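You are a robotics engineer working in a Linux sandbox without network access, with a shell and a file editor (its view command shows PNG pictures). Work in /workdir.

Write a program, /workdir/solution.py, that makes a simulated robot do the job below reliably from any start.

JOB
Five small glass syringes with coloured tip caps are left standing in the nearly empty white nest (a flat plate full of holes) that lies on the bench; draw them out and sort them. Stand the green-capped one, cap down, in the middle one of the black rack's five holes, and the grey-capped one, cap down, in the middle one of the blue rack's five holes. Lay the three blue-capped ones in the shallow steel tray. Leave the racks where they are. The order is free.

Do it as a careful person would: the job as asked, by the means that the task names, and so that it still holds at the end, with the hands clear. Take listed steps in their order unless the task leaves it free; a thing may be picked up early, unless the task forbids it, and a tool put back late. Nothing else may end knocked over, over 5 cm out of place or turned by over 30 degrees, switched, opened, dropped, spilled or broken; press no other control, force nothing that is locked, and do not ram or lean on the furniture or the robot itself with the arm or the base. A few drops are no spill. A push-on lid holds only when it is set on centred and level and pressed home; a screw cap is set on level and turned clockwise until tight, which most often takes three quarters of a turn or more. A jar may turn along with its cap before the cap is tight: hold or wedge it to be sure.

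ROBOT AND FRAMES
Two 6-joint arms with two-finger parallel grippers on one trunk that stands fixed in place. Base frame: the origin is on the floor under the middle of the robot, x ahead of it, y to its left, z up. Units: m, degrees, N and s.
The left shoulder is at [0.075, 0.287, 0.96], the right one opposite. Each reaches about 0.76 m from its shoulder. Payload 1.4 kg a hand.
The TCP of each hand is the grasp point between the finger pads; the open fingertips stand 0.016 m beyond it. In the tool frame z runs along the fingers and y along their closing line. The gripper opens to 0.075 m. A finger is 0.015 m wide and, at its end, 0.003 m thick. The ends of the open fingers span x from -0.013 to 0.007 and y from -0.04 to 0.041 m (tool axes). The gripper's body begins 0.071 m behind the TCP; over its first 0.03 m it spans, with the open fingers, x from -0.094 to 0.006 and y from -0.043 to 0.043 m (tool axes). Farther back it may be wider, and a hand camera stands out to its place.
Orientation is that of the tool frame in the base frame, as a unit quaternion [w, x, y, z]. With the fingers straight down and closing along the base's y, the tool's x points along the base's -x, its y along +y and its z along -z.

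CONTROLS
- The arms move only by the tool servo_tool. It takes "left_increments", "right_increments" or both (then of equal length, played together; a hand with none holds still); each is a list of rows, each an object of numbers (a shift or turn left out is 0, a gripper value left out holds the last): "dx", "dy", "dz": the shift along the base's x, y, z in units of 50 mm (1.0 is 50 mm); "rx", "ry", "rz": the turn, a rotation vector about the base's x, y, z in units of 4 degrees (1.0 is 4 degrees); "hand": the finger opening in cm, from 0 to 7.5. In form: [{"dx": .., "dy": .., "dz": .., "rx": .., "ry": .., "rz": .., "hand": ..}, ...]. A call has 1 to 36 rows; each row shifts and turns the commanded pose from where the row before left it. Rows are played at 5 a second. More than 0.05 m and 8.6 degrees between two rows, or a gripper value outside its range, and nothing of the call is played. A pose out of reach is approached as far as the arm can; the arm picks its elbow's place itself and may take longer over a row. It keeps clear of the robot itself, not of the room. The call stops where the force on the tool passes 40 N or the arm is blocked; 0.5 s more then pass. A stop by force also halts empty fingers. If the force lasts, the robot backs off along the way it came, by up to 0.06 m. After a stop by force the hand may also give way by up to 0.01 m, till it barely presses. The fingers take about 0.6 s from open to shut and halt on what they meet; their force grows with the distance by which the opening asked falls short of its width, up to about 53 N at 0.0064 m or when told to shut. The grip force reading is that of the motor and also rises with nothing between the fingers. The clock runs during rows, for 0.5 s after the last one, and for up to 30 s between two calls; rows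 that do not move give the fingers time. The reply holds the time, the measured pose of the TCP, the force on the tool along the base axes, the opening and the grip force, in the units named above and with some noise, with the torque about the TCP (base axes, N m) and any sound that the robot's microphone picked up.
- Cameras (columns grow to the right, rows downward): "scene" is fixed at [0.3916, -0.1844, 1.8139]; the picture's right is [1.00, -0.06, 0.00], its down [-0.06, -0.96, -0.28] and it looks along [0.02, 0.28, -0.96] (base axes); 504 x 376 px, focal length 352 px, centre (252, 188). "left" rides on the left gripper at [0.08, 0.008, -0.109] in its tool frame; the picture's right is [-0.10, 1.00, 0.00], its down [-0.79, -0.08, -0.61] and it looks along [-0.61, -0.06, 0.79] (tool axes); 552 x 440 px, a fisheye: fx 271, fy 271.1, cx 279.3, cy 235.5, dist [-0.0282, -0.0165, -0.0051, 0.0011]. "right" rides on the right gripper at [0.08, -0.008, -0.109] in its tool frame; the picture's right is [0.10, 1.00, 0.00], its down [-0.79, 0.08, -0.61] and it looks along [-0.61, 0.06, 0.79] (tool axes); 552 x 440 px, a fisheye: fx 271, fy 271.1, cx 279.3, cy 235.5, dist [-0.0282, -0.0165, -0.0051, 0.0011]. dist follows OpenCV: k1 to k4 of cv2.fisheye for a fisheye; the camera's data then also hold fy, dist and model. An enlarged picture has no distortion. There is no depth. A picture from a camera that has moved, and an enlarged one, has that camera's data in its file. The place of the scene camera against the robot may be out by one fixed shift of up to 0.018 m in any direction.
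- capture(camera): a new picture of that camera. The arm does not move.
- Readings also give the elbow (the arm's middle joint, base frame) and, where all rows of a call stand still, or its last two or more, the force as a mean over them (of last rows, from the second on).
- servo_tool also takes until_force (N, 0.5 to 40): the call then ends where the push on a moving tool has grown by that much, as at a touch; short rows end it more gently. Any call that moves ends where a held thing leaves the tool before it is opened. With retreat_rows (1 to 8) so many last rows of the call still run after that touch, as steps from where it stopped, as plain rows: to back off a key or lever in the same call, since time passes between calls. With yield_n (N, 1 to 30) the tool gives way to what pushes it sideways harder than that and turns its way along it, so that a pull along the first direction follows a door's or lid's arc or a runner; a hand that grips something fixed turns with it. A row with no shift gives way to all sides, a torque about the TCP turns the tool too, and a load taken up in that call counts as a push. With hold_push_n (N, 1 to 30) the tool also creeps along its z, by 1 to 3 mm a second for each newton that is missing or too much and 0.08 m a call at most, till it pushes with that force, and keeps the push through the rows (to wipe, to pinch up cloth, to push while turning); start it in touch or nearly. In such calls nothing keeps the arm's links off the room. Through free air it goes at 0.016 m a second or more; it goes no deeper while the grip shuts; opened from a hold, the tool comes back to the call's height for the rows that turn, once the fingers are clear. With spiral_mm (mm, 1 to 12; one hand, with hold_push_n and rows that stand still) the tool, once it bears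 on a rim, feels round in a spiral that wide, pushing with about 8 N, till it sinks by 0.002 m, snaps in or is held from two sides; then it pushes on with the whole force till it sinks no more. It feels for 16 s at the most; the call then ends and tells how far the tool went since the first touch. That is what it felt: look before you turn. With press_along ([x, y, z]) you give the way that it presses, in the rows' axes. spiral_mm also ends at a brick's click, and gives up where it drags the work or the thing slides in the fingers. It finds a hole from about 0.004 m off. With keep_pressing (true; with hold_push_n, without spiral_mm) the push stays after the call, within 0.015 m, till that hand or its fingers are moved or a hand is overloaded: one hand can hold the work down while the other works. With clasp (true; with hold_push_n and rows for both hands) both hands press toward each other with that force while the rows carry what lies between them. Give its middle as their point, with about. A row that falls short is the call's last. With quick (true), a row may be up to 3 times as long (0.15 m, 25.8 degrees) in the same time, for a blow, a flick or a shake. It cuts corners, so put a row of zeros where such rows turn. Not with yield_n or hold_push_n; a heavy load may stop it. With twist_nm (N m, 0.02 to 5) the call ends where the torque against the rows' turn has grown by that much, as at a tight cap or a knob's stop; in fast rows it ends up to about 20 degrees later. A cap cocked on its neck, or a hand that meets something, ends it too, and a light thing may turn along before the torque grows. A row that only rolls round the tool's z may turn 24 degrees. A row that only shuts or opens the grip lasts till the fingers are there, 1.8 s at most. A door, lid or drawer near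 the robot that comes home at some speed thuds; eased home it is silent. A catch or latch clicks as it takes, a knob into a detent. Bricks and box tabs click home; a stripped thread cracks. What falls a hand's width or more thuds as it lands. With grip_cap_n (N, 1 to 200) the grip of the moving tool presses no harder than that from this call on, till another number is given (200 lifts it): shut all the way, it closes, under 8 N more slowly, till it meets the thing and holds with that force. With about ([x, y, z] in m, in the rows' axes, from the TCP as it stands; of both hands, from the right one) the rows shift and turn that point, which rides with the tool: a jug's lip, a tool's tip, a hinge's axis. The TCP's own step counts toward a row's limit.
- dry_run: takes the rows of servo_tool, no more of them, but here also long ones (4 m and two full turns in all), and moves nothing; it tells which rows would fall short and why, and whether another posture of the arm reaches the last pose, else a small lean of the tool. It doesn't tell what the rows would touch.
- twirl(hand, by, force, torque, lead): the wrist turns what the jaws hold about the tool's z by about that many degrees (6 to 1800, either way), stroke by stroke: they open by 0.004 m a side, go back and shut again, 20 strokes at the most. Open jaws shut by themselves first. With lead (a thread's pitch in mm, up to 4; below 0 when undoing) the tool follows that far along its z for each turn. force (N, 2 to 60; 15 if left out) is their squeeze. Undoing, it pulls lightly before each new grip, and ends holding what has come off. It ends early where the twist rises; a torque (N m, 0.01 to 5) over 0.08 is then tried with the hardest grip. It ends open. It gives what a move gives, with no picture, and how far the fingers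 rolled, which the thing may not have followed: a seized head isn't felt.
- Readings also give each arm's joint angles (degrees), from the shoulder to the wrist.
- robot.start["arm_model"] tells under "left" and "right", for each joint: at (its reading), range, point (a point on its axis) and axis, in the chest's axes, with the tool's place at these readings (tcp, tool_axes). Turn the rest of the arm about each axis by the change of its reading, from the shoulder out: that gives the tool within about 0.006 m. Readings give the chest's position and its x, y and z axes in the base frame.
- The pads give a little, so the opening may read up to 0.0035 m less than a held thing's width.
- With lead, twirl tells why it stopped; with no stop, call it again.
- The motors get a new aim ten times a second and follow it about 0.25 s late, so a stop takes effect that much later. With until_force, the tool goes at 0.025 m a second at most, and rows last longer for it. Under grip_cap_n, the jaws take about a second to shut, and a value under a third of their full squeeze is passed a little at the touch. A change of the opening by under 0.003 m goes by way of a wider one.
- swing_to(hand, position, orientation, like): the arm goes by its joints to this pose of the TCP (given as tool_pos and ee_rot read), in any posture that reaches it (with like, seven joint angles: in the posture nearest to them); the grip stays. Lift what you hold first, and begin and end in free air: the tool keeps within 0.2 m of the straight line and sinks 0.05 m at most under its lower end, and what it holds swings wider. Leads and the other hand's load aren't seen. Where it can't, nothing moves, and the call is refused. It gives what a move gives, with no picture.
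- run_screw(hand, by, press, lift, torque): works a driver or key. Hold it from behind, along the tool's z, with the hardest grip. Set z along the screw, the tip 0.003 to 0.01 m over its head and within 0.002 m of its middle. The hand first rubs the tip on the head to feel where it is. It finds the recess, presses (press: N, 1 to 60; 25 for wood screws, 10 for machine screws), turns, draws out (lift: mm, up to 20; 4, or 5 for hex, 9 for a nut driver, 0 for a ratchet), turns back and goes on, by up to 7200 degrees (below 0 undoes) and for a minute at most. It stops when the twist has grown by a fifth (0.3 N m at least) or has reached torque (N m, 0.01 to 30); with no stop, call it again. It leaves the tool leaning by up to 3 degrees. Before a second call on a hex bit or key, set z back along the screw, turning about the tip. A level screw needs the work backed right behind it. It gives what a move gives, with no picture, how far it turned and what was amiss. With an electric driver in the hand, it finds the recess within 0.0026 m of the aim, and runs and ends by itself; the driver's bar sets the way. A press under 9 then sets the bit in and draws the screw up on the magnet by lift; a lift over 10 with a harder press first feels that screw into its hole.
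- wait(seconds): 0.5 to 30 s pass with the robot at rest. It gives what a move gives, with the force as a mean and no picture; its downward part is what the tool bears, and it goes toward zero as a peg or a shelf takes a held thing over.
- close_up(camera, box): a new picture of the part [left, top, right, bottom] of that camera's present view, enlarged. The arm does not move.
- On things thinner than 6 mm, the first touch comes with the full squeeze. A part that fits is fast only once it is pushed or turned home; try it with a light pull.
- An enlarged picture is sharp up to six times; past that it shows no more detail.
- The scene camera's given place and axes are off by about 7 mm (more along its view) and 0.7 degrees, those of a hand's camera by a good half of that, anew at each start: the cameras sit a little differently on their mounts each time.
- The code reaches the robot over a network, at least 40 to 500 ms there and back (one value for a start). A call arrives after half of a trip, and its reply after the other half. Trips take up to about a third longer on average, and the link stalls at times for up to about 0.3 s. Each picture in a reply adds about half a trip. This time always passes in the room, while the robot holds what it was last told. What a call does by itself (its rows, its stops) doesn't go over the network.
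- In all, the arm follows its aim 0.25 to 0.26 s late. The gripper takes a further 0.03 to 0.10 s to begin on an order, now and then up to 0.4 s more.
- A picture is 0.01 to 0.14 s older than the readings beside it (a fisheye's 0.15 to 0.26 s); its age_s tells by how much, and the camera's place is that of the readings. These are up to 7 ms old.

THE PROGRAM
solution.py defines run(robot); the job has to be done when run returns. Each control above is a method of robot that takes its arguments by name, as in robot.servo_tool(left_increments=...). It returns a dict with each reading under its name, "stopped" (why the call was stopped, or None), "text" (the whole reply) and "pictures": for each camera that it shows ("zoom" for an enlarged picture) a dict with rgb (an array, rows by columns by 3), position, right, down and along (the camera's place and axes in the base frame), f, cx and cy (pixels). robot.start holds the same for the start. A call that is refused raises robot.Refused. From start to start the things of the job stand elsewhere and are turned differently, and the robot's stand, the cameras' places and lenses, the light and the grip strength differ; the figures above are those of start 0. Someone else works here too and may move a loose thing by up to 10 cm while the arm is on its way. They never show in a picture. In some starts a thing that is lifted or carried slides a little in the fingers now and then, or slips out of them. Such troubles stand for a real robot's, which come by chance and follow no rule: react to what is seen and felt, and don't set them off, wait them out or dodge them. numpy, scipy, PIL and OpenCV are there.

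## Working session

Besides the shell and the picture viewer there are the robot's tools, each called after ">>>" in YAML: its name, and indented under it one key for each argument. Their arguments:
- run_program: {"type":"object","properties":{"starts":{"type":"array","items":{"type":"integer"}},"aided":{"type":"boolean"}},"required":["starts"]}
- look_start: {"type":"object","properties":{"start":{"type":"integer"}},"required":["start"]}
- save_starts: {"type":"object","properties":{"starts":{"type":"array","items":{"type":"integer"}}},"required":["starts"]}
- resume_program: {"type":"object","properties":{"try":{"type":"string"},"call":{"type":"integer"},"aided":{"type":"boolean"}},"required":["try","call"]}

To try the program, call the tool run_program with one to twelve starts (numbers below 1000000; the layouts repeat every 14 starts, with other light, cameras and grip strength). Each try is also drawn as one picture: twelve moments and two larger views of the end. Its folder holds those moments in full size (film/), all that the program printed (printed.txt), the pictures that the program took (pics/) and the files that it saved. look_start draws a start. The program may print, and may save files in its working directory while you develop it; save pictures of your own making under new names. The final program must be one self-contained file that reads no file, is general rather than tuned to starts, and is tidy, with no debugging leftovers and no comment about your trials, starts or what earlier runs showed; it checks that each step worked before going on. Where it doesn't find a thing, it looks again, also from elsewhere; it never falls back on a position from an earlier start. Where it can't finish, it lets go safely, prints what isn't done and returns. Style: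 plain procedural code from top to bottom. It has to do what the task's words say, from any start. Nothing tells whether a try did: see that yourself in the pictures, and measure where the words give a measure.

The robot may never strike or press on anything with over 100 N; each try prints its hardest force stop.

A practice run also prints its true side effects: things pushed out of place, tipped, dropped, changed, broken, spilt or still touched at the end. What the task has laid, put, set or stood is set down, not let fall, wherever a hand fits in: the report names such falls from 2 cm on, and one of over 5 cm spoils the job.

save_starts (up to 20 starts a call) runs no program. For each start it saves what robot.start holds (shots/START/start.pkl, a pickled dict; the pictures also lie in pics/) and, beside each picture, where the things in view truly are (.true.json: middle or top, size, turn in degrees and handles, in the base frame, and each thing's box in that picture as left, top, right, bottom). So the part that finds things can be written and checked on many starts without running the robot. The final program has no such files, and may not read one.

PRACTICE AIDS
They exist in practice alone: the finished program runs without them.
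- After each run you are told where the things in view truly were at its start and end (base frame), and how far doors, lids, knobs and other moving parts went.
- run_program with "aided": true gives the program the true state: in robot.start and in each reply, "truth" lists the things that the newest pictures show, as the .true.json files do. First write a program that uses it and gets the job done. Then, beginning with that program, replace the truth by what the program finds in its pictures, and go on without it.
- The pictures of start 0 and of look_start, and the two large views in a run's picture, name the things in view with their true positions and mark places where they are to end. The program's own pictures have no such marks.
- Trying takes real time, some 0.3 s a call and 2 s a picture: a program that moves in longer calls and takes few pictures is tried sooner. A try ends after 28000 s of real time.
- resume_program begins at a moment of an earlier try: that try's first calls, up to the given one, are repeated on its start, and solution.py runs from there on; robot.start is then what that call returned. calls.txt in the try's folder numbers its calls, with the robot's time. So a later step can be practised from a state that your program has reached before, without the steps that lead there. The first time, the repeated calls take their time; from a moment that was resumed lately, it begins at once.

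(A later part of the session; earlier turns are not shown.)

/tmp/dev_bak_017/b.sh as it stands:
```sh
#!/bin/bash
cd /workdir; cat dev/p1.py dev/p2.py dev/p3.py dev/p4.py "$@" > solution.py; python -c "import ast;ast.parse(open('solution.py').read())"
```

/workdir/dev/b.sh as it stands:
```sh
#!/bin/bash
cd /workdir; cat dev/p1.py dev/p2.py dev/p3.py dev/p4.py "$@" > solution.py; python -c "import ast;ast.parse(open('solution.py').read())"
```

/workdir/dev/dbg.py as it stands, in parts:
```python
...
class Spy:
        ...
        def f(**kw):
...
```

>>> run_program:
  starts: [70014,9003,31418,271827,774,500001,48]

```text
start 70014: the program ran to its end; ended at 329 s after 202 calls; force stops 0; side effects: none; picture: runs/022_start70014/film.png
truly, at the start (base frame, m): green capped syringe middle [0.525, -0.028, 0.832], turned -90.0 degrees; black sample rack hole 3 top [0.424, -0.262, 0.805], turned 46.0 degrees; grey capped syringe middle [0.575, -0.011, 0.832], turned -90.0 degrees; blue sample rack hole 3 top [0.577, -0.23, 0.805], turned 156.0 degrees; blue capped syringe middle [0.525, 0.076, 0.832], turned -90.0 degrees; steel tray middle [0.625, 0.36, 0.809], turned -82.0 degrees; blue capped syringe middle [0.555, 0.093, 0.832], turned -90.0 degrees; blue capped syringe middle [0.585, 0.076, 0.832], turned -90.0 degrees; black sample rack middle [0.424, -0.262, 0.817], turned 46.0 degrees; empty syringe nest middle [0.55, 0.05, 0.808], turned -90.0 degrees; blue sample rack middle [0.577, -0.23, 0.817], turned 156.0 degrees
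truly, at the end (base frame, m): green capped syringe middle [0.422, -0.262, 0.837], turned -115.0 degrees; black sample rack hole 3 top [0.424, -0.262, 0.805], turned 46.0 degrees; grey capped syringe middle [0.576, -0.23, 0.837], turned -112.0 degrees; blue sample rack hole 3 top [0.577, -0.23, 0.805], turned 157.0 degrees; blue capped syringe middle [0.623, 0.354, 0.81], turned -85.0 degrees; steel tray middle [0.625, 0.36, 0.809], turned -82.0 degrees; blue capped syringe middle [0.64, 0.319, 0.81], turned -88.0 degrees; blue capped syringe middle [0.621, 0.391, 0.81], turned -81.0 degrees; row lifter switch middle [0.462, -0.645, 0.888], turned to 45.0 degrees (shut -45.0, open 45.0); black sample rack middle [0.424, -0.262, 0.817], turned 46.0 degrees; batch record pad middle [0.46, 0.75, 0.804], turned -87.0 degrees
truly, parts that move: row lifter switch turns from -45 (shut) to 45 (open) degrees: 45 at the start, 45 to 45 on the way, 45 at the end; nest stops switch turns from -45 (shut) to 45 (open) degrees: -45 at the start, -45 to -45 on the way, -45 at the end; red emergency stop button slides from 0 (shut) to 7 (open) mm: 0 at the start, 0 to 0 on the way, 0 at the end; blue reset button slides from 0 (shut) to 4 (open) mm: -0 at the start, -0 to -0 on the way, -0 at the end; front belt switch turns from -50 (shut) to 50 (open) degrees: 0 at the start, 0 to 0 on the way, 0 at the end; green start button slides from 0 (shut) to 4 (open) mm: -0 at the start, -0 to -0 on the way, -0 at the end; leak tester lid turns from 0 (shut) to 105 (open) degrees: -0 at the start, -0 to -0 on the way, -0 at the end
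5 of 5 syringes are sorted.

start 9003: the program ran to its end; ended at 364 s after 211 calls; force stops 0; side effects: none; picture: runs/022_start9003/film.png
truly, at the start (base frame, m): green capped syringe middle [0.475, -0.128, 0.832], turned -90.0 degrees; black sample rack hole 3 top [0.432, -0.244, 0.805], turned 106.0 degrees; grey capped syringe middle [0.525, -0.111, 0.832], turned -90.0 degrees; blue sample rack hole 3 top [0.517, -0.304, 0.805], turned 86.0 degrees; blue capped syringe middle [0.475, -0.024, 0.832], turned -90.0 degrees; steel tray middle [0.58, 0.199, 0.809], turned -97.0 degrees; blue capped syringe middle [0.505, -0.007, 0.832], turned -90.0 degrees; blue capped syringe middle [0.535, -0.024, 0.832], turned -90.0 degrees; black sample rack middle [0.432, -0.244, 0.817], turned 106.0 degrees; blue sample rack middle [0.517, -0.304, 0.817], turned 86.0 degrees; empty syringe nest middle [0.5, -0.05, 0.808], turned -90.0 degrees
truly, at the end (base frame, m): green capped syringe middle [0.433, -0.244, 0.837], turned -96.0 degrees; black sample rack hole 3 top [0.432, -0.244, 0.805], turned 106.0 degrees; grey capped syringe middle [0.516, -0.304, 0.837], turned -113.0 degrees; blue sample rack hole 3 top [0.517, -0.304, 0.805], turned 86.0 degrees; blue capped syringe middle [0.569, 0.152, 0.81], turned -103.0 degrees; steel tray middle [0.58, 0.199, 0.809], turned -97.0 degrees; blue capped syringe middle [0.571, 0.181, 0.81], turned -101.0 degrees; blue capped syringe middle [0.581, 0.208, 0.81], turned -95.0 degrees; batch record pad middle [0.41, 0.65, 0.804], turned -87.0 degrees; black sample rack middle [0.432, -0.244, 0.817], turned 106.0 degrees; blue sample rack middle [0.517, -0.304, 0.817], turned 86.0 degrees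; pre-inked stamp middle [0.535, 0.62, 0.833], turned -84.0 degrees; green start button middle [0.63, 0.568, 0.86], slid to -0.0 (shut 0.0, open 0.004)
truly, parts that move: green start button slides from 0 (shut) to 4 (open) mm: -0 at the start, -0 to -0 on the way, -0 at the end; row lifter switch turns from -45 (shut) to 45 (open) degrees: 45 at the start, 45 to 45 on the way, 45 at the end; red emergency stop button slides from 0 (shut) to 7 (open) mm: 0 at the start, 0 to 0 on the way, 0 at the end; nest stops switch turns from -45 (shut) to 45 (open) degrees: -45 at the start, -45 to -45 on the way, -45 at the end
5 of 5 syringes are sorted.

start 31418: the program ran to its end; ended at 378 s after 200 calls; force stops 0; side effects: none; picture: runs/022_start31418/film.png
truly, at the start (base frame, m): green capped syringe middle [0.475, -0.078, 0.832], turned -90.0 degrees; black sample rack hole 3 top [0.396, -0.282, 0.805], turned 178.0 degrees; grey capped syringe middle [0.525, -0.061, 0.832], turned -90.0 degrees; blue sample rack hole 3 top [0.547, -0.337, 0.805], turned -47.0 degrees; blue capped syringe middle [0.475, 0.026, 0.832], turned -90.0 degrees; steel tray middle [0.561, 0.223, 0.809], turned -137.0 degrees; blue capped syringe middle [0.505, 0.043, 0.832], turned -90.0 degrees; blue capped syringe middle [0.535, 0.026, 0.832], turned -90.0 degrees; black sample rack middle [0.396, -0.282, 0.817], turned 178.0 degrees; empty syringe nest middle [0.5, 0.0, 0.808], turned -90.0 degrees; blue sample rack middle [0.547, -0.337, 0.817], turned -47.0 degrees; green pot lid middle [0.675, -0.33, 0.879], turned -90.0 degrees
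truly, at the end (base frame, m): green capped syringe middle [0.395, -0.283, 0.837], turned -100.0 degrees; black sample rack hole 3 top [0.396, -0.282, 0.805], turned 178.0 degrees; grey capped syringe middle [0.548, -0.337, 0.837], turned -111.0 degrees; blue sample rack hole 3 top [0.547, -0.337, 0.805], turned -47.0 degrees; blue capped syringe middle [0.551, 0.224, 0.81], turned -94.0 degrees; steel tray middle [0.561, 0.223, 0.809], turned -137.0 degrees; blue capped syringe middle [0.575, 0.251, 0.81], turned -95.0 degrees; blue capped syringe middle [0.528, 0.195, 0.81], turned -102.0 degrees; black sample rack middle [0.396, -0.282, 0.817], turned 178.0 degrees; batch record pad middle [0.41, 0.7, 0.804], turned -87.0 degrees; blue sample rack middle [0.547, -0.337, 0.817], turned -47.0 degrees
truly, parts that move: row lifter switch turns from -45 (shut) to 45 (open) degrees: 45 at the start, 45 to 45 on the way, 45 at the end; red emergency stop button slides from 0 (shut) to 7 (open) mm: 0 at the start, 0 to 0 on the way, 0 at the end; nest stops switch turns from -45 (shut) to 45 (open) degrees: -45 at the start, -45 to -45 on the way, -45 at the end; blue reset button slides from 0 (shut) to 4 (open) mm: -0 at the start, -0 to -0 on the way, -0 at the end
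5 of 5 syringes are sorted.

start 271827: the program ran to its end; ended at 380 s after 219 calls; force stops 0; side effects: none; picture: runs/022_start271827/film.png
truly, at the start (base frame, m): green capped syringe middle [0.475, -0.078, 0.832], turned -90.0 degrees; black sample rack hole 3 top [0.446, -0.168, 0.805], turned -10.0 degrees; grey capped syringe middle [0.525, -0.061, 0.832], turned -90.0 degrees; blue sample rack hole 3 top [0.549, -0.344, 0.805], turned -21.0 degrees; blue capped syringe middle [0.475, 0.026, 0.832], turned -90.0 degrees; steel tray middle [0.464, 0.293, 0.809], turned 125.0 degrees; blue capped syringe middle [0.505, 0.043, 0.832], turned -90.0 degrees; blue capped syringe middle [0.535, 0.026, 0.832], turned -90.0 degrees; black sample rack middle [0.446, -0.168, 0.817], turned -10.0 degrees; empty syringe nest middle [0.5, 0.0, 0.808], turned -90.0 degrees; blue sample rack middle [0.549, -0.344, 0.817], turned -21.0 degrees; green pot lid middle [0.675, -0.33, 0.879], turned -90.0 degrees
truly, at the end (base frame, m): green capped syringe middle [0.445, -0.168, 0.837], turned -100.0 degrees; black sample rack hole 3 top [0.446, -0.168, 0.805], turned -10.0 degrees; grey capped syringe middle [0.549, -0.345, 0.837], turned -122.0 degrees; blue sample rack hole 3 top [0.549, -0.344, 0.805], turned -21.0 degrees; blue capped syringe middle [0.47, 0.263, 0.81], turned -92.0 degrees; steel tray middle [0.464, 0.293, 0.809], turned 125.0 degrees; blue capped syringe middle [0.454, 0.291, 0.81], turned -80.0 degrees; blue capped syringe middle [0.432, 0.322, 0.81], turned -86.0 degrees; batch record pad middle [0.41, 0.7, 0.804], turned -87.0 degrees; blue sample rack middle [0.549, -0.344, 0.817], turned -21.0 degrees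; black sample rack middle [0.446, -0.168, 0.817], turned -10.0 degrees; pre-inked stamp middle [0.535, 0.67, 0.833], turned -84.0 degrees
truly, parts that move: row lifter switch turns from -45 (shut) to 45 (open) degrees: 45 at the start, 45 to 45 on the way, 45 at the end; red emergency stop button slides from 0 (shut) to 7 (open) mm: 0 at the start, 0 to 0 on the way, 0 at the end; nest stops switch turns from -45 (shut) to 45 (open) degrees: -45 at the start, -45 to -45 on the way, -45 at the end; blue reset button slides from 0 (shut) to 4 (open) mm: -0 at the start, -0 to -0 on the way, -0 at the end; green start button slides from 0 (shut) to 4 (open) mm: -0 at the start, -0 to -0 on the way, -0 at the end; left cupboard door turns from 0 (shut) to 100 (open) degrees: 0 at the start, 0 to 0 on the way, 0 at the end
5 of 5 syringes are sorted.

start 774: the program ran to its end; ended at 397 s after 216 calls; force stops 0; side effects: none; picture: runs/022_start774/film.png
truly, at the start (base frame, m): green capped syringe middle [0.425, -0.128, 0.832], turned -90.0 degrees; black sample rack hole 3 top [0.377, -0.383, 0.805], turned 101.0 degrees; grey capped syringe middle [0.475, -0.111, 0.832], turned -90.0 degrees; blue sample rack hole 3 top [0.472, -0.308, 0.805], turned -84.0 degrees; blue capped syringe middle [0.425, -0.024, 0.832], turned -90.0 degrees; steel tray middle [0.5, 0.278, 0.809], turned 20.0 degrees; blue capped syringe middle [0.455, -0.007, 0.832], turned -90.0 degrees; blue capped syringe middle [0.485, -0.024, 0.832], turned -90.0 degrees; empty syringe nest middle [0.45, -0.05, 0.808], turned -90.0 degrees; blue sample rack middle [0.472, -0.308, 0.817], turned -84.0 degrees; black sample rack middle [0.377, -0.383, 0.817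], turned 101.0 degrees; green pot lid middle [0.625, -0.38, 0.879], turned -90.0 degrees; quality sample pot middle [0.625, -0.38, 0.841], turned -90.0 degrees
truly, at the end (base frame, m): green capped syringe middle [0.377, -0.382, 0.837], turned -129.0 degrees; black sample rack hole 3 top [0.377, -0.383, 0.805], turned 101.0 degrees; grey capped syringe middle [0.471, -0.309, 0.837], turned -116.0 degrees; blue sample rack hole 3 top [0.472, -0.308, 0.805], turned -84.0 degrees; blue capped syringe middle [0.483, 0.279, 0.81], turned -90.0 degrees; steel tray middle [0.5, 0.278, 0.809], turned 20.0 degrees; blue capped syringe middle [0.512, 0.305, 0.81], turned -87.0 degrees; blue capped syringe middle [0.468, 0.254, 0.81], turned -95.0 degrees; black sample rack middle [0.377, -0.383, 0.817], turned 101.0 degrees; batch record pad middle [0.36, 0.65, 0.804], turned -87.0 degrees; blue sample rack middle [0.472, -0.308, 0.817], turned -84.0 degrees; pre-inked stamp middle [0.485, 0.62, 0.833], turned -84.0 degrees; green start button middle [0.58, 0.568, 0.86], slid to -0.0 (shut 0.0, open 0.004); nest stops switch middle [0.362, -0.835, 0.888], turned to -45.0 degrees (shut -45.0, open 45.0); green pot lid middle [0.625, -0.38, 0.879], turned -90.0 degrees; quality sample pot middle [0.625, -0.38, 0.841], turned -90.0 degrees
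truly, parts that move: green start button slides from 0 (shut) to 4 (open) mm: -0 at the start, -0 to -0 on the way, -0 at the end; red emergency stop button slides from 0 (shut) to 7 (open) mm: 0 at the start, 0 to 0 on the way, 0 at the end; blue reset button slides from 0 (shut) to 4 (open) mm: -0 at the start, -0 to -0 on the way, -0 at the end; row lifter switch turns from -45 (shut) to 45 (open) degrees: 45 at the start, 45 to 45 on the way, 45 at the end; nest stops switch turns from -45 (shut) to 45 (open) degrees: -45 at the start, -45 to -45 on the way, -45 at the end; leak tester lid turns from 0 (shut) to 105 (open) degrees: -0 at the start, -0 to -0 on the way, -0 at the end
5 of 5 syringes are sorted.

start 500001: the program ran to its end; ended at 317 s after 193 calls; force stops 0; side effects: none; picture: runs/022_start500001/film.png
truly, at the start (base frame, m): green capped syringe middle [0.475, -0.128, 0.832], turned -90.0 degrees; black sample rack hole 3 top [0.398, -0.25, 0.805], turned -139.0 degrees; grey capped syringe middle [0.525, -0.111, 0.832], turned -90.0 degrees; blue sample rack hole 3 top [0.581, -0.329, 0.805], turned -77.0 degrees; blue capped syringe middle [0.475, -0.024, 0.832], turned -90.0 degrees; steel tray middle [0.42, 0.234, 0.809], turned -45.0 degrees; blue capped syringe middle [0.505, -0.007, 0.832], turned -90.0 degrees; blue capped syringe middle [0.535, -0.024, 0.832], turned -90.0 degrees; black sample rack middle [0.398, -0.25, 0.817], turned -139.0 degrees; empty syringe nest middle [0.5, -0.05, 0.808], turned -90.0 degrees; blue sample rack middle [0.581, -0.329, 0.817], turned -77.0 degrees; green pot lid middle [0.675, -0.38, 0.879], turned -90.0 degrees; quality sample pot middle [0.675, -0.38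, 0.841], turned -90.0 degrees
truly, at the end (base frame, m): green capped syringe middle [0.396, -0.25, 0.837], turned -103.0 degrees; black sample rack hole 3 top [0.398, -0.25, 0.805], turned -139.0 degrees; grey capped syringe middle [0.58, -0.33, 0.837], turned -117.0 degrees; blue sample rack hole 3 top [0.581, -0.329, 0.805], turned -77.0 degrees; blue capped syringe middle [0.404, 0.242, 0.81], turned -100.0 degrees; steel tray middle [0.42, 0.234, 0.809], turned -45.0 degrees; blue capped syringe middle [0.42, 0.208, 0.81], turned -103.0 degrees; blue capped syringe middle [0.388, 0.267, 0.81], turned -94.0 degrees; batch record pad middle [0.41, 0.65, 0.804], turned -87.0 degrees; black sample rack middle [0.398, -0.25, 0.817], turned -139.0 degrees; row lifter switch middle [0.412, -0.745, 0.888], turned to 45.0 degrees (shut -45.0, open 45.0); pre-inked stamp middle [0.535, 0.62, 0.833], turned -84.0 degrees; red emergency stop button middle [0.507, -0.745, 0.907], slid to 0.0 (shut 0.0, open 0.007); blue sample rack middle [0.581, -0.329, 0.817], turned -77.0 degrees; green start button middle [0.63, 0.568, 0.86], slid to -0.0 (shut 0.0, open 0.004)
truly, parts that move: check scale tare button slides from 0 (shut) to 2 (open) mm: -0 at the start, -0 to -0 on the way, -0 at the end; row lifter switch turns from -45 (shut) to 45 (open) degrees: 45 at the start, 45 to 45 on the way, 45 at the end; red emergency stop button slides from 0 (shut) to 7 (open) mm: 0 at the start, 0 to 0 on the way, 0 at the end; green start button slides from 0 (shut) to 4 (open) mm: -0 at the start, -0 to -0 on the way, -0 at the end; nest stops switch turns from -45 (shut) to 45 (open) degrees: -45 at the start, -45 to -45 on the way, -45 at the end; left cupboard door turns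 from 0 (shut) to 100 (open) degrees: 0 at the start, 0 to 0 on the way, 0 at the end
5 of 5 syringes are sorted.

start 48: the program ran to its end; ended at 326 s after 196 calls; force stops 0; side effects: none; picture: runs/022_start48/film.png
truly, at the start (base frame, m): green capped syringe middle [0.475, -0.078, 0.832], turned -90.0 degrees; black sample rack hole 3 top [0.421, -0.218, 0.805], turned -84.0 degrees; grey capped syringe middle [0.525, -0.061, 0.832], turned -90.0 degrees; blue sample rack hole 3 top [0.525, -0.29, 0.805], turned -94.0 degrees; blue capped syringe middle [0.475, 0.026, 0.832], turned -90.0 degrees; steel tray middle [0.47, 0.276, 0.809], turned 45.0 degrees; blue capped syringe middle [0.505, 0.043, 0.832], turned -90.0 degrees; blue capped syringe middle [0.535, 0.026, 0.832], turned -90.0 degrees; black sample rack middle [0.421, -0.218, 0.817], turned -84.0 degrees; blue sample rack middle [0.525, -0.29, 0.817], turned -94.0 degrees; empty syringe nest middle [0.5, 0.0, 0.808], turned -90.0 degrees; green pot lid middle [0.675, -0.33, 0.879], turned -90.0 degrees
truly, at the end (base frame, m): green capped syringe middle [0.42, -0.218, 0.837], turned -105.0 degrees; black sample rack hole 3 top [0.421, -0.218, 0.805], turned -84.0 degrees; grey capped syringe middle [0.525, -0.29, 0.837], turned -117.0 degrees; blue sample rack hole 3 top [0.525, -0.29, 0.805], turned -94.0 degrees; blue capped syringe middle [0.452, 0.277, 0.81], turned -92.0 degrees; steel tray middle [0.47, 0.276, 0.809], turned 45.0 degrees; blue capped syringe middle [0.433, 0.247, 0.81], turned -98.0 degrees; blue capped syringe middle [0.482, 0.304, 0.81], turned -89.0 degrees; batch record pad middle [0.41, 0.7, 0.804], turned -87.0 degrees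; black sample rack middle [0.421, -0.218, 0.817], turned -84.0 degrees; blue sample rack middle [0.525, -0.29, 0.817], turned -94.0 degrees; pre-inked stamp middle [0.535, 0.67, 0.833], turned -84.0 degrees
truly, parts that move: row lifter switch turns from -45 (shut) to 45 (open) degrees: 45 at the start, 45 to 45 on the way, 45 at the end; red emergency stop button slides from 0 (shut) to 7 (open) mm: 0 at the start, 0 to 0 on the way, 0 at the end; nest stops switch turns from -45 (shut) to 45 (open) degrees: -45 at the start, -45 to -45 on the way, -45 at the end; blue reset button slides from 0 (shut) to 4 (open) mm: -0 at the start, -0 to -0 on the way, -0 at the end; green start button slides from 0 (shut) to 4 (open) mm: -0 at the start, -0 to -0 on the way, -0 at the end; left cupboard door turns from 0 (shut) to 100 (open) degrees: 0 at the start, 0 to 0 on the way, 0 at the end
5 of 5 syringes are sorted.
```

>>> run_program:
  starts: [999999,1534,86431,108,404051,12346,69]

```text
start 999999: the program ran to its end; ended at 328 s after 260 calls; force stops 0; side effects: none; picture: runs/023_start999999/film.png
truly, at the start (base frame, m): green capped syringe middle [0.525, -0.128, 0.832], turned -90.0 degrees; black sample rack hole 3 top [0.463, -0.318, 0.805], turned -125.0 degrees; grey capped syringe middle [0.575, -0.111, 0.832], turned -90.0 degrees; blue sample rack hole 3 top [0.578, -0.288, 0.805], turned 104.0 degrees; blue capped syringe middle [0.525, -0.024, 0.832], turned -90.0 degrees; steel tray middle [0.541, 0.199, 0.809], turned 23.0 degrees; blue capped syringe middle [0.555, -0.007, 0.832], turned -90.0 degrees; blue capped syringe middle [0.585, -0.024, 0.832], turned -90.0 degrees; black sample rack middle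 [0.463, -0.318, 0.817], turned -125.0 degrees; empty syringe nest middle [0.55, -0.05, 0.808], turned -90.0 degrees; blue sample rack middle [0.578, -0.288, 0.817], turned 104.0 degrees
truly, at the end (base frame, m): green capped syringe middle [0.464, -0.319, 0.837], turned -112.0 degrees; black sample rack hole 3 top [0.463, -0.318, 0.805], turned -125.0 degrees; grey capped syringe middle [0.578, -0.288, 0.837], turned -109.0 degrees; blue sample rack hole 3 top [0.578, -0.288, 0.805], turned 104.0 degrees; blue capped syringe middle [0.529, 0.199, 0.81], turned -87.0 degrees; steel tray middle [0.541, 0.199, 0.809], turned 23.0 degrees; blue capped syringe middle [0.551, 0.22, 0.81], turned -96.0 degrees; blue capped syringe middle [0.501, 0.178, 0.81], turned -105.0 degrees; black sample rack middle [0.463, -0.318, 0.817], turned -125.0 degrees; batch record pad middle [0.46, 0.65, 0.804], turned -87.0 degrees; row lifter switch middle [0.462, -0.745, 0.888], turned to 45.0 degrees (shut -45.0, open 45.0); blue sample rack middle [0.578, -0.288, 0.817], turned 104.0 degrees; pre-inked stamp middle [0.585, 0.62, 0.833], turned -84.0 degrees; red emergency stop button middle [0.557, -0.745, 0.907], slid to 0.0 (shut 0.0, open 0.007)
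truly, parts that move: row lifter switch turns from -45 (shut) to 45 (open) degrees: 45 at the start, 45 to 45 on the way, 45 at the end; red emergency stop button slides from 0 (shut) to 7 (open) mm: 0 at the start, 0 to 0 on the way, 0 at the end; nest stops switch turns from -45 (shut) to 45 (open) degrees: -45 at the start, -45 to -45 on the way, -45 at the end; green start button slides from 0 (shut) to 4 (open) mm: -0 at the start, -0 to -0 on the way, -0 at the end
deliver: the hand did not settle on the syringe
5 of 5 syringes are sorted.

start 1534: the program ran to its end; ended at 267 s after 200 calls; force stops 0; side effects: none; picture: runs/023_start1534/film.png
truly, at the start (base frame, m): green capped syringe middle [0.425, -0.128, 0.832], turned -90.0 degrees; black sample rack hole 3 top [0.367, -0.361, 0.805], turned 178.0 degrees; grey capped syringe middle [0.475, -0.111, 0.832], turned -90.0 degrees; blue sample rack hole 3 top [0.397, -0.26, 0.805], turned 144.0 degrees; blue capped syringe middle [0.425, -0.024, 0.832], turned -90.0 degrees; steel tray middle [0.421, 0.153, 0.809], turned -159.0 degrees; blue capped syringe middle [0.455, -0.007, 0.832], turned -90.0 degrees; blue capped syringe middle [0.485, -0.024, 0.832], turned -90.0 degrees; blue sample rack middle [0.397, -0.26, 0.817], turned 144.0 degrees; black sample rack middle [0.367, -0.361, 0.817], turned 178.0 degrees; empty syringe nest middle [0.45, -0.05, 0.808], turned -90.0 degrees; green pot lid middle [0.625, -0.38, 0.879], turned -90.0 degrees; quality sample pot middle [0.625, -0.38, 0.841], turned -90.0 degrees
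truly, at the end (base frame, m): green capped syringe middle [0.367, -0.361, 0.837], turned -125.0 degrees; black sample rack hole 3 top [0.367, -0.361, 0.805], turned 178.0 degrees; grey capped syringe middle [0.396, -0.26, 0.837], turned -109.0 degrees; blue sample rack hole 3 top [0.397, -0.26, 0.805], turned 144.0 degrees; blue capped syringe middle [0.404, 0.155, 0.81], turned -110.0 degrees; steel tray middle [0.421, 0.152, 0.809], turned -159.0 degrees; blue capped syringe middle [0.435, 0.175, 0.81], turned -105.0 degrees; blue capped syringe middle [0.375, 0.137, 0.81], turned -114.0 degrees; black sample rack middle [0.367, -0.361, 0.817], turned 178.0 degrees; blue sample rack middle [0.397, -0.26, 0.817], turned 144.0 degrees; row lifter switch middle [0.362, -0.745, 0.888], turned to 45.0 degrees (shut -45.0, open 45.0); red emergency stop button middle [0.457, -0.745, 0.907], slid to 0.0 (shut 0.0, open 0.007); nest stops switch middle [0.362, -0.835, 0.888], turned to -45.0 degrees (shut -45.0, open 45.0); green pot lid middle [0.625, -0.38, 0.879], turned -90.0 degrees; quality sample pot middle [0.625, -0.38, 0.841], turned -90.0 degrees; red pot lid middle [0.65, -0.5, 0.879], turned -90.0 degrees
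truly, parts that move: green start button slides from 0 (shut) to 4 (open) mm: -0 at the start, -0 to -0 on the way, -0 at the end; row lifter switch turns from -45 (shut) to 45 (open) degrees: 45 at the start, 45 to 45 on the way, 45 at the end; red emergency stop button slides from 0 (shut) to 7 (open) mm: 0 at the start, 0 to 0 on the way, 0 at the end; nest stops switch turns from -45 (shut) to 45 (open) degrees: -45 at the start, -45 to -45 on the way, -45 at the end
5 of 5 syringes are sorted.

start 86431: the program ran to its end; ended at 290 s after 176 calls; force stops 0; side effects: none; picture: runs/023_start86431/film.png
truly, at the start (base frame, m): green capped syringe middle [0.425, -0.128, 0.832], turned -90.0 degrees; black sample rack hole 3 top [0.425, -0.385, 0.805], turned 156.0 degrees; grey capped syringe middle [0.475, -0.111, 0.832], turned -90.0 degrees; blue sample rack hole 3 top [0.5, -0.24, 0.805], turned 121.0 degrees; blue capped syringe middle [0.425, -0.024, 0.832], turned -90.0 degrees; steel tray middle [0.495, 0.185, 0.809], turned 151.0 degrees; blue capped syringe middle [0.455, -0.007, 0.832], turned -90.0 degrees; blue capped syringe middle [0.485, -0.024, 0.832], turned -90.0 degrees; black sample rack middle [0.425, -0.385, 0.817], turned 156.0 degrees; blue sample rack middle [0.5, -0.24, 0.817], turned 121.0 degrees; empty syringe nest middle [0.45, -0.05, 0.808], turned -90.0 degrees; green pot lid middle [0.625, -0.38, 0.879], turned -90.0 degrees; quality sample pot middle [0.625, -0.38, 0.841], turned -90.0 degrees; red pot lid middle [0.65, -0.5, 0.879], turned -90.0 degrees
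truly, at the end (base frame, m): green capped syringe middle [0.424, -0.385, 0.837], turned -127.0 degrees; black sample rack hole 3 top [0.425, -0.385, 0.805], turned 156.0 degrees; grey capped syringe middle [0.5, -0.24, 0.837], turned -106.0 degrees; blue sample rack hole 3 top [0.5, -0.24, 0.805], turned 121.0 degrees; blue capped syringe middle [0.484, 0.185, 0.81], turned -103.0 degrees; steel tray middle [0.495, 0.185, 0.809], turned 151.0 degrees; blue capped syringe middle [0.504, 0.151, 0.81], turned -108.0 degrees; blue capped syringe middle [0.471, 0.212, 0.81], turned -97.0 degrees; black sample rack middle [0.425, -0.385, 0.817], turned 156.0 degrees; row lifter switch middle [0.362, -0.745, 0.888], turned to 45.0 degrees (shut -45.0, open 45.0); red emergency stop button middle [0.457, -0.745, 0.907], slid to 0.0 (shut 0.0, open 0.007); blue sample rack middle [0.5, -0.24, 0.817], turned 121.0 degrees; nest stops switch middle [0.362, -0.835, 0.888], turned to -45.0 degrees (shut -45.0, open 45.0); green pot lid middle [0.625, -0.38, 0.879], turned -90.0 degrees; quality sample pot middle [0.625, -0.38, 0.841], turned -90.0 degrees; red pot lid middle [0.65, -0.5, 0.879], turned -90.0 degrees
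truly, parts that move: green start button slides from 0 (shut) to 4 (open) mm: -0 at the start, -0 to -0 on the way, -0 at the end; row lifter switch turns from -45 (shut) to 45 (open) degrees: 45 at the start, 45 to 45 on the way, 45 at the end; red emergency stop button slides from 0 (shut) to 7 (open) mm: 0 at the start, 0 to 0 on the way, 0 at the end; leak tester lid turns from 0 (shut) to 105 (open) degrees: -0 at the start, -0 to -0 on the way, -0 at the end; nest stops switch turns from -45 (shut) to 45 (open) degrees: -45 at the start, -45 to -45 on the way, -45 at the end
5 of 5 syringes are sorted.

start 108: the program ran to its end; ended at 337 s after 225 calls; force stops 0; side effects: none; picture: runs/023_start108/film.png
truly, at the start (base frame, m): green capped syringe middle [0.575, -0.078, 0.832], turned -90.0 degrees; black sample rack hole 3 top [0.472, -0.291, 0.805], turned 144.0 degrees; grey capped syringe middle [0.625, -0.061, 0.832], turned -90.0 degrees; blue sample rack hole 3 top [0.658, -0.231, 0.805], turned -106.0 degrees; blue capped syringe middle [0.575, 0.026, 0.832], turned -90.0 degrees; steel tray middle [0.518, 0.271, 0.809], turned 82.0 degrees; blue capped syringe middle [0.605, 0.043, 0.832], turned -90.0 degrees; blue capped syringe middle [0.635, 0.026, 0.832], turned -90.0 degrees; black sample rack middle [0.472, -0.291, 0.817], turned 144.0 degrees; empty syringe nest middle [0.6, 0.0, 0.808], turned -90.0 degrees
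truly, at the end (base frame, m): green capped syringe middle [0.471, -0.292, 0.837], turned -112.0 degrees; black sample rack hole 3 top [0.472, -0.291, 0.805], turned 144.0 degrees; grey capped syringe middle [0.658, -0.231, 0.837], turned -106.0 degrees; blue sample rack hole 3 top [0.658, -0.231, 0.805], turned -106.0 degrees; blue capped syringe middle [0.508, 0.238, 0.81], turned -94.0 degrees; steel tray middle [0.518, 0.27, 0.809], turned 82.0 degrees; blue capped syringe middle [0.51, 0.265, 0.81], turned -94.0 degrees; blue capped syringe middle [0.495, 0.212, 0.81], turned -102.0 degrees; black sample rack middle [0.472, -0.291, 0.817], turned 144.0 degrees; batch record pad middle [0.51, 0.7, 0.804], turned -87.0 degrees
truly, parts that move: row lifter switch turns from -45 (shut) to 45 (open) degrees: 45 at the start, 45 to 45 on the way, 45 at the end; nest stops switch turns from -45 (shut) to 45 (open) degrees: -45 at the start, -45 to -45 on the way, -45 at the end; green start button slides from 0 (shut) to 4 (open) mm: -0 at the start, -0 to -0 on the way, -0 at the end; left cupboard door turns from 0 (shut) to 100 (open) degrees: 0 at the start, 0 to 0 on the way, 0 at the end
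5 of 5 syringes are sorted.

start 404051: the program ran to its end; ended at 281 s after 204 calls; force stops 0; side effects: none; picture: runs/023_start404051/film.png
truly, at the start (base frame, m): green capped syringe middle [0.525, -0.028, 0.832], turned -90.0 degrees; black sample rack hole 3 top [0.431, -0.186, 0.805], turned -86.0 degrees; grey capped syringe middle [0.575, -0.011, 0.832], turned -90.0 degrees; blue sample rack hole 3 top [0.631, -0.143, 0.805], turned -22.0 degrees; blue capped syringe middle [0.525, 0.076, 0.832], turned -90.0 degrees; steel tray middle [0.512, 0.26, 0.809], turned -89.0 degrees; blue capped syringe middle [0.555, 0.093, 0.832], turned -90.0 degrees; blue capped syringe middle [0.585, 0.076, 0.832], turned -90.0 degrees; black sample rack middle [0.431, -0.186, 0.817], turned -86.0 degrees; empty syringe nest middle [0.55, 0.05, 0.808], turned -90.0 degrees; blue sample rack middle [0.631, -0.143, 0.817], turned -22.0 degrees
truly, at the end (base frame, m): green capped syringe middle [0.43, -0.186, 0.837], turned -103.0 degrees; black sample rack hole 3 top [0.431, -0.186, 0.805], turned -86.0 degrees; grey capped syringe middle [0.63, -0.143, 0.837], turned -103.0 degrees; blue sample rack hole 3 top [0.631, -0.143, 0.805], turned -22.0 degrees; blue capped syringe middle [0.504, 0.273, 0.81], turned -91.0 degrees; steel tray middle [0.512, 0.26, 0.809], turned -89.0 degrees; blue capped syringe middle [0.506, 0.243, 0.81], turned -98.0 degrees; blue capped syringe middle [0.504, 0.21, 0.81], turned -103.0 degrees; row lifter switch middle [0.462, -0.645, 0.888], turned to 45.0 degrees (shut -45.0, open 45.0); black sample rack middle [0.431, -0.186, 0.817], turned -86.0 degrees
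truly, parts that move: row lifter switch turns from -45 (shut) to 45 (open) degrees: 45 at the start, 45 to 45 on the way, 45 at the end; nest stops switch turns from -45 (shut) to 45 (open) degrees: -45 at the start, -45 to -45 on the way, -45 at the end; red emergency stop button slides from 0 (shut) to 7 (open) mm: 0 at the start, 0 to 0 on the way, 0 at the end; blue reset button slides from 0 (shut) to 4 (open) mm: -0 at the start, -0 to -0 on the way, -0 at the end; right cupboard door turns from 0 (shut) to 100 (open) degrees: 0 at the start, 0 to 0 on the way, 0 at the end
5 of 5 syringes are sorted.

start 12346: the program ran to its end; ended at 292 s after 245 calls; force stops 0; side effects: none; picture: runs/023_start12346/film.png
truly, at the start (base frame, m): green capped syringe middle [0.475, -0.128, 0.832], turned -90.0 degrees; black sample rack hole 3 top [0.411, -0.403, 0.805], turned 47.0 degrees; grey capped syringe middle [0.525, -0.111, 0.832], turned -90.0 degrees; blue sample rack hole 3 top [0.564, -0.252, 0.805], turned -135.0 degrees; blue capped syringe middle [0.475, -0.024, 0.832], turned -90.0 degrees; steel tray middle [0.536, 0.268, 0.809], turned -103.0 degrees; blue capped syringe middle [0.505, -0.007, 0.832], turned -90.0 degrees; blue capped syringe middle [0.535, -0.024, 0.832], turned -90.0 degrees; empty syringe nest middle [0.5, -0.05, 0.808], turned -90.0 degrees; black sample rack middle [0.411, -0.403, 0.817], turned 47.0 degrees; blue sample rack middle [0.564, -0.252, 0.817], turned -135.0 degrees
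truly, at the end (base frame, m): green capped syringe middle [0.411, -0.404, 0.837], turned -129.0 degrees; black sample rack hole 3 top [0.411, -0.403, 0.805], turned 47.0 degrees; grey capped syringe middle [0.562, -0.252, 0.837], turned -105.0 degrees; blue sample rack hole 3 top [0.564, -0.252, 0.805], turned -135.0 degrees; blue capped syringe middle [0.528, 0.26, 0.81], turned -91.0 degrees; steel tray middle [0.536, 0.268, 0.809], turned -103.0 degrees; blue capped syringe middle [0.535, 0.309, 0.81], turned -87.0 degrees; blue capped syringe middle [0.522, 0.21, 0.81], turned -100.0 degrees; black sample rack middle [0.411, -0.403, 0.817], turned 47.0 degrees; batch record pad middle [0.41, 0.65, 0.804], turned -87.0 degrees; pre-inked stamp middle [0.535, 0.62, 0.833], turned -84.0 degrees; blue sample rack middle [0.564, -0.252, 0.817], turned -135.0 degrees; green start button middle [0.63, 0.568, 0.86], slid to -0.0 (shut 0.0, open 0.004)
truly, parts that move: green start button slides from 0 (shut) to 4 (open) mm: -0 at the start, -0 to -0 on the way, -0 at the end; row lifter switch turns from -45 (shut) to 45 (open) degrees: 45 at the start, 45 to 45 on the way, 45 at the end; red emergency stop button slides from 0 (shut) to 7 (open) mm: 0 at the start, 0 to 0 on the way, 0 at the end; nest stops switch turns from -45 (shut) to 45 (open) degrees: -45 at the start, -45 to -45 on the way, -45 at the end; leak tester lid turns from 0 (shut) to 105 (open) degrees: -0 at the start, -0 to -0 on the way, -0 at the end
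5 of 5 syringes are sorted.

start 69: the program ran to its end; ended at 333 s after 257 calls; force stops 0; side effects: none; picture: runs/023_start69/film.png
truly, at the start (base frame, m): green capped syringe middle [0.475, -0.078, 0.832], turned -90.0 degrees; black sample rack hole 3 top [0.418, -0.34, 0.805], turned -174.0 degrees; grey capped syringe middle [0.525, -0.061, 0.832], turned -90.0 degrees; blue sample rack hole 3 top [0.45, -0.182, 0.805], turned -19.0 degrees; blue capped syringe middle [0.475, 0.026, 0.832], turned -90.0 degrees; steel tray middle [0.471, 0.282, 0.809], turned 41.0 degrees; blue capped syringe middle [0.505, 0.043, 0.832], turned -90.0 degrees; blue capped syringe middle [0.535, 0.026, 0.832], turned -90.0 degrees; blue sample rack middle [0.45, -0.182, 0.817], turned -19.0 degrees; black sample rack middle [0.418, -0.34, 0.817], turned -174.0 degrees; empty syringe nest middle [0.5, 0.0, 0.808], turned -90.0 degrees; green pot lid middle [0.675, -0.33, 0.879], turned -90.0 degrees
truly, at the end (base frame, m): green capped syringe middle [0.418, -0.339, 0.837], turned -126.0 degrees; black sample rack hole 3 top [0.418, -0.34, 0.805], turned -174.0 degrees; grey capped syringe middle [0.449, -0.181, 0.837], turned -101.0 degrees; blue sample rack hole 3 top [0.45, -0.182, 0.805], turned -19.0 degrees; blue capped syringe middle [0.458, 0.278, 0.81], turned -90.0 degrees; steel tray middle [0.471, 0.282, 0.809], turned 41.0 degrees; blue capped syringe middle [0.476, 0.308, 0.81], turned -88.0 degrees; blue capped syringe middle [0.434, 0.252, 0.81], turned -96.0 degrees; black sample rack middle [0.418, -0.34, 0.817], turned -174.0 degrees; batch record pad middle [0.41, 0.7, 0.804], turned -87.0 degrees; red emergency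 stop button middle [0.507, -0.695, 0.907], slid to 0.0 (shut 0.0, open 0.007); blue sample rack middle [0.45, -0.182, 0.817], turned -19.0 degrees; pre-inked stamp middle [0.535, 0.67, 0.833], turned -84.0 degrees
truly, parts that move: row lifter switch turns from -45 (shut) to 45 (open) degrees: 45 at the start, 45 to 45 on the way, 45 at the end; red emergency stop button slides from 0 (shut) to 7 (open) mm: 0 at the start, 0 to 0 on the way, 0 at the end; nest stops switch turns from -45 (shut) to 45 (open) degrees: -45 at the start, -45 to -45 on the way, -45 at the end; blue reset button slides from 0 (shut) to 4 (open) mm: -0 at the start, -0 to -0 on the way, -0 at the end; green start button slides from 0 (shut) to 4 (open) mm: -0 at the start, -0 to -0 on the way, -0 at the end; left cupboard door turns from 0 (shut) to 100 (open) degrees: 0 at the start, 0 to 0 on the way, 0 at the end
deliver: the cap did not go into the blue rack
5 of 5 syringes are sorted.
```

```bash
cd /workdir
head -5 runs/023_start69/calls.txt | cut -c1-200; ls runs/023_start69 ; ls runs/023_start69/pics | wc -l; dev/b.sh dev/dbg.py
```

```text
1 5.4 s servo_tool
2 10.2 s servo_tool
3 10.2 s capture
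4 10.4 s close_up
5 11.6 s capture
calls.txt
film
film.png
pics
printed.txt
solution.py
258
```

>>> run_program:
  starts: [69,999999]
  aided: true

```text
start 69: the program ran to its end; ended at 278 s after 198 calls; force stops 0; side effects: none; picture: runs/024_start69/film.png
truly, at the start (base frame, m): green capped syringe middle [0.475, -0.078, 0.832], turned -90.0 degrees; black sample rack hole 3 top [0.418, -0.34, 0.805], turned -174.0 degrees; grey capped syringe middle [0.525, -0.061, 0.832], turned -90.0 degrees; blue sample rack hole 3 top [0.45, -0.182, 0.805], turned -19.0 degrees; blue capped syringe middle [0.475, 0.026, 0.832], turned -90.0 degrees; steel tray middle [0.471, 0.282, 0.809], turned 41.0 degrees; blue capped syringe middle [0.505, 0.043, 0.832], turned -90.0 degrees; blue capped syringe middle [0.535, 0.026, 0.832], turned -90.0 degrees; blue sample rack middle [0.45, -0.182, 0.817], turned -19.0 degrees; black sample rack middle [0.418, -0.34, 0.817], turned -174.0 degrees; empty syringe nest middle [0.5, 0.0, 0.808], turned -90.0 degrees; green pot lid middle [0.675, -0.33, 0.879], turned -90.0 degrees
truly, at the end (base frame, m): green capped syringe middle [0.417, -0.34, 0.837], turned -125.0 degrees; black sample rack hole 3 top [0.418, -0.34, 0.805], turned -174.0 degrees; grey capped syringe middle [0.449, -0.182, 0.837], turned -101.0 degrees; blue sample rack hole 3 top [0.45, -0.182, 0.805], turned -19.0 degrees; blue capped syringe middle [0.457, 0.279, 0.81], turned -90.0 degrees; steel tray middle [0.471, 0.282, 0.809], turned 41.0 degrees; blue capped syringe middle [0.482, 0.306, 0.81], turned -90.0 degrees; blue capped syringe middle [0.431, 0.25, 0.81], turned -96.0 degrees; black sample rack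 middle [0.418, -0.34, 0.817], turned -174.0 degrees; batch record pad middle [0.41, 0.7, 0.804], turned -87.0 degrees; red emergency stop button middle [0.507, -0.695, 0.907], slid to 0.0 (shut 0.0, open 0.007); blue sample rack middle [0.45, -0.182, 0.817], turned -19.0 degrees; pre-inked stamp middle [0.535, 0.67, 0.833], turned -84.0 degrees
truly, parts that move: row lifter switch turns from -45 (shut) to 45 (open) degrees: 45 at the start, 45 to 45 on the way, 45 at the end; red emergency stop button slides from 0 (shut) to 7 (open) mm: 0 at the start, 0 to 0 on the way, 0 at the end; nest stops switch turns from -45 (shut) to 45 (open) degrees: -45 at the start, -45 to -45 on the way, -45 at the end; blue reset button slides from 0 (shut) to 4 (open) mm: -0 at the start, -0 to -0 on the way, -0 at the end; green start button slides from 0 (shut) to 4 (open) mm: -0 at the start, -0 to -0 on the way, -0 at the end; left cupboard door turns from 0 (shut) to 100 (open) degrees: 0 at the start, 0 to 0 on the way, 0 at the end
5 of 5 syringes are sorted.

start 999999: the program ran to its end; ended at 286 s after 221 calls; force stops 0; side effects: none; picture: runs/024_start999999/film.png
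truly, at the start (base frame, m): green capped syringe middle [0.525, -0.128, 0.832], turned -90.0 degrees; black sample rack hole 3 top [0.463, -0.318, 0.805], turned -125.0 degrees; grey capped syringe middle [0.575, -0.111, 0.832], turned -90.0 degrees; blue sample rack hole 3 top [0.578, -0.288, 0.805], turned 104.0 degrees; blue capped syringe middle [0.525, -0.024, 0.832], turned -90.0 degrees; steel tray middle [0.541, 0.199, 0.809], turned 23.0 degrees; blue capped syringe middle [0.555, -0.007, 0.832], turned -90.0 degrees; blue capped syringe middle [0.585, -0.024, 0.832], turned -90.0 degrees; black sample rack middle [0.463, -0.318, 0.817], turned -125.0 degrees; empty syringe nest middle [0.55, -0.05, 0.808], turned -90.0 degrees; blue sample rack middle [0.578, -0.288, 0.817], turned 104.0 degrees
truly, at the end (base frame, m): green capped syringe middle [0.461, -0.318, 0.837], turned -113.0 degrees; black sample rack hole 3 top [0.463, -0.318, 0.805], turned -125.0 degrees; grey capped syringe middle [0.578, -0.288, 0.837], turned -105.0 degrees; blue sample rack hole 3 top [0.578, -0.288, 0.805], turned 104.0 degrees; blue capped syringe middle [0.528, 0.202, 0.81], turned -99.0 degrees; steel tray middle [0.541, 0.199, 0.809], turned 23.0 degrees; blue capped syringe middle [0.558, 0.225, 0.81], turned -97.0 degrees; blue capped syringe middle [0.505, 0.178, 0.81], turned -101.0 degrees; black sample rack middle [0.463, -0.318, 0.817], turned -125.0 degrees; batch record pad middle [0.46, 0.65, 0.804], turned -87.0 degrees; row lifter switch middle [0.462, -0.745, 0.888], turned to 45.0 degrees (shut -45.0, open 45.0); pre-inked stamp middle [0.585, 0.62, 0.833], turned -84.0 degrees; blue sample rack middle [0.578, -0.288, 0.817], turned 104.0 degrees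; red emergency stop button middle [0.557, -0.745, 0.907], slid to 0.0 (shut 0.0, open 0.007)
truly, parts that move: row lifter switch turns from -45 (shut) to 45 (open) degrees: 45 at the start, 45 to 45 on the way, 45 at the end; red emergency stop button slides from 0 (shut) to 7 (open) mm: 0 at the start, 0 to 0 on the way, 0 at the end; nest stops switch turns from -45 (shut) to 45 (open) degrees: -45 at the start, -45 to -45 on the way, -45 at the end; green start button slides from 0 (shut) to 4 (open) mm: -0 at the start, -0 to -0 on the way, -0 at the end
5 of 5 syringes are sorted.
```

```bash
cd /workdir; awk '{printf "%s:%s ", $1, substr($4,1,2)}' runs/023_start69/calls.txt | cut -c1-1500; echo; ls runs/023_start69/pics | sed -n 60,70p; cat runs/023_start69/pics/$(ls runs/023_start69/pics | grep json | sed -n 40p); cat dev/v.py; cat runs/023_start69/printed.txt
```

```text
1:se 2:se 3:ca 4:cl 5:ca 6:cl 7:ca 8:cl 9:ca 10:se 11:cl 12:se 13:cl 14:se 15:ca 16:cl 17:se 18:cl 19:se 20:cl 21:se 22:cl 23:se 24:cl 25:se 26:se 27:cl 28:se 29:ca 30:cl 31:se 32:cl 33:se 34:cl 35:se 36:cl 37:se 38:cl 39:se 40:cl 41:se 42:cl 43:se 44:se 45:se 46:se 47:ca 48:cl 49:cl 50:se 51:ca 52:cl 53:se 54:cl 55:se 56:cl 57:se 58:cl 59:se 60:cl 61:se 62:cl 63:se 64:cl 65:se 66:se 67:cl 68:se 69:ca 70:cl 71:se 72:cl 73:se 74:cl 75:se 76:cl 77:se 78:cl 79:se 80:cl 81:se 82:cl 83:se 84:cl 85:se 86:cl 87:se 88:cl 89:se 90:cl 91:se 92:cl 93:se 94:cl 95:se 96:cl 97:se 98:cl 99:se 100:cl 101:se 102:cl 103:se 104:cl 105:se 106:cl 107:se 108:cl 109:se 110:cl 111:se 112:cl 113:se 114:cl 115:se 116:cl 117:se 118:cl 119:se 120:cl 121:se 122:se 123:se 124:se 125:ca 126:se 127:ca 128:cl 129:se 130:ca 131:cl 132:se 133:cl 134:se 135:cl 136:se 137:cl 138:se 139:cl 140:se 141:cl 142:se 143:cl 144:se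 145:cl 146:se 147:cl 148:se 149:cl 150:se 151:cl 152:se 153:se 154:se 155:se 156:ca 157:cl 158:cl 159:se 160:se 161:cl 162:se 163:cl 164:se 165:ca 166:ca 167:cl 168:se 169:cl 170:se 171:cl 172:se 173:cl 174:se 175:cl 176:se 177:cl 178:se 179:se 180:cl 181:se 182:ca 183:se 184:cl 185:ca 186:se 187:se 188:se 189:se 190:se 191:se 192:ca 193:se 194:ca 195:cl 196:se 197:cl 198:se 199:cl 200:cl 201:se 202:cl 203:cl 204:se 205:cl 206:se 207:cl 208:se 209:cl 210:se 211:cl 212:se 213:cl 214:se 215:se 216:cl 217:se 218:ca 219:se 220:cl 221:ca 222:se 223:se 224:se 225:se 226:se 227:se 228:ca 229:se 230:c

057_zoom.png
060_right.json
060_right.png
061_zoom.json
061_zoom.png
064_zoom.json
064_zoom.png
066_zoom.json
066_zoom.png
068_zoom.json
068_zoom.png
{"position": [0.2998, -0.2337, 0.991], "right": [-0.3489, 0.9363, -0.0416], "down": [0.2453, 0.1341, 0.9601], "along": [0.9045, 0.3248, -0.2764], "f": 271.0, "cx": 279.3, "cy": 235.5, "fy": 271.1, "dist": [-0.0282, -0.0165, -0.0051, 0.0011], "model": "fisheye", "age_s": 0.194}import sys
args=sys.argv[1:]; __name__='x'
exec(open('/workdir/dev/lg.py').read())
ims=[];names=[];cache={}
for a in args[2:]:
    r,ns=a.split(':'); L=cache.setdefault(r,load(r))
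    for n in ns.split(','):
        v=L[int(n)]['view']['rgb']; ims.append(v[::-1,::-1].copy() if L[int(n)]['hand'] in SIDE else v); names.append(r+':'+n)
show(ims,int(args[0]),int(args[1]),names=names)
deliver: the cap did not go into the blue rack
5 of 5 syringes are sorted.
```

```bash
cd /workdir; cat > dev/replay.py <<'E'
import sys,glob,json,pickle,os,numpy as np,cv2
run_dir,like=sys.argv[1:3]
os.makedirs('/tmp/rp',exist_ok=True); os.chdir('/tmp/rp')
G={}; exec(open(f'/workdir/runs/{run_dir}/solution.py').read()+open('/workdir/dev/dbg.py').read(),G)
calls=[l.split()[3] for l in open(f'/workdir/runs/{run_dir}/calls.txt')]
files=sorted(glob.glob(f'/workdir/runs/{run_dir}/pics/*.png'))
def load(f):
    d=json.load(open(f[:-4]+'.json')); d['rgb']=cv2.imread(f)[...,::-1].copy(); return d
startf=[f for f in files if os.path.basename(f).startswith('000')]; files=[f for f in files if f not in startf]
assert len(files)==sum(c!='servo_tool' for c in calls),(len(files),sum(c!='servo_tool' for c in calls))
it=iter(files); pic=[None if c=='servo_tool' else next(it) for c in calls]
st=pickle.load(open(f'/workdir/shots/{like}/start.pkl','rb'))
class R:
    Refused=KeyError; start=st; n=0
    def servo_tool(s,**k):
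        assert calls[s.n]=='servo_tool',('diverged',s.n); s.n+=1
        hand='left' if 'left_increments' in k else 'right'; arm=G['arms'][hand]
        pose=arm['command']
        if s.n<len(calls) and pic[s.n] and load(pic[s.n])['position'][2]<1.5: pose=G['camera_pose'](load(pic[s.n]))@np.linalg.inv(arm['given_mount'])
        else:
            pose=pose.copy()
            for r in k[hand+'_increments']:
                pose[:3,3]+=.05*np.array([r['dx'],r['dy'],r['dz']]); pose[:3,:3]=G['frame'](rotation=np.radians([r['rx'],r['ry'],r['rz']])*4)[:3,:3]@pose[:3,:3]
        x,y,z,w=G['Rotation'].from_matrix(pose[:3,:3]).as_quat()
        return {'stopped':None,'text':'',hand+'_tool_pos':pose[:3,3],hand+'_ee_rot':[w,x,y,z],hand+'_width':arm['opening'] or .0155,hand+'_finger_force':0}
    def capture(s,camera):
        assert calls[s.n]=='capture',('diverged',s.n); s.n+=1; return {'text':'','pictures':{camera:load(pic[s.n-1])}}
    def close_up(s,camera,box):
        assert calls[s.n]=='close_up',('diverged',s.n); s.n+=1; return {'text':'','pictures':{'zoom':load(pic[s.n-1])}}
G['run'](R())
E
ls runs/023_start69/pics | head -8; ls shots/13
```

```text
000_left.json
000_left.png
000_right.json
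000_right.png
000_scene.json
000_scene.png
004_scene.json
004_scene.png
pics
start.pkl
```

>>> save_starts:
  starts: [69,999999]

```text
shots/69: start.pkl, pics/000_scene.true.json, pics/000_right.true.json, pics/000_left.true.json
shots/999999: start.pkl, pics/000_scene.true.json, pics/000_right.true.json, pics/000_left.true.json
```

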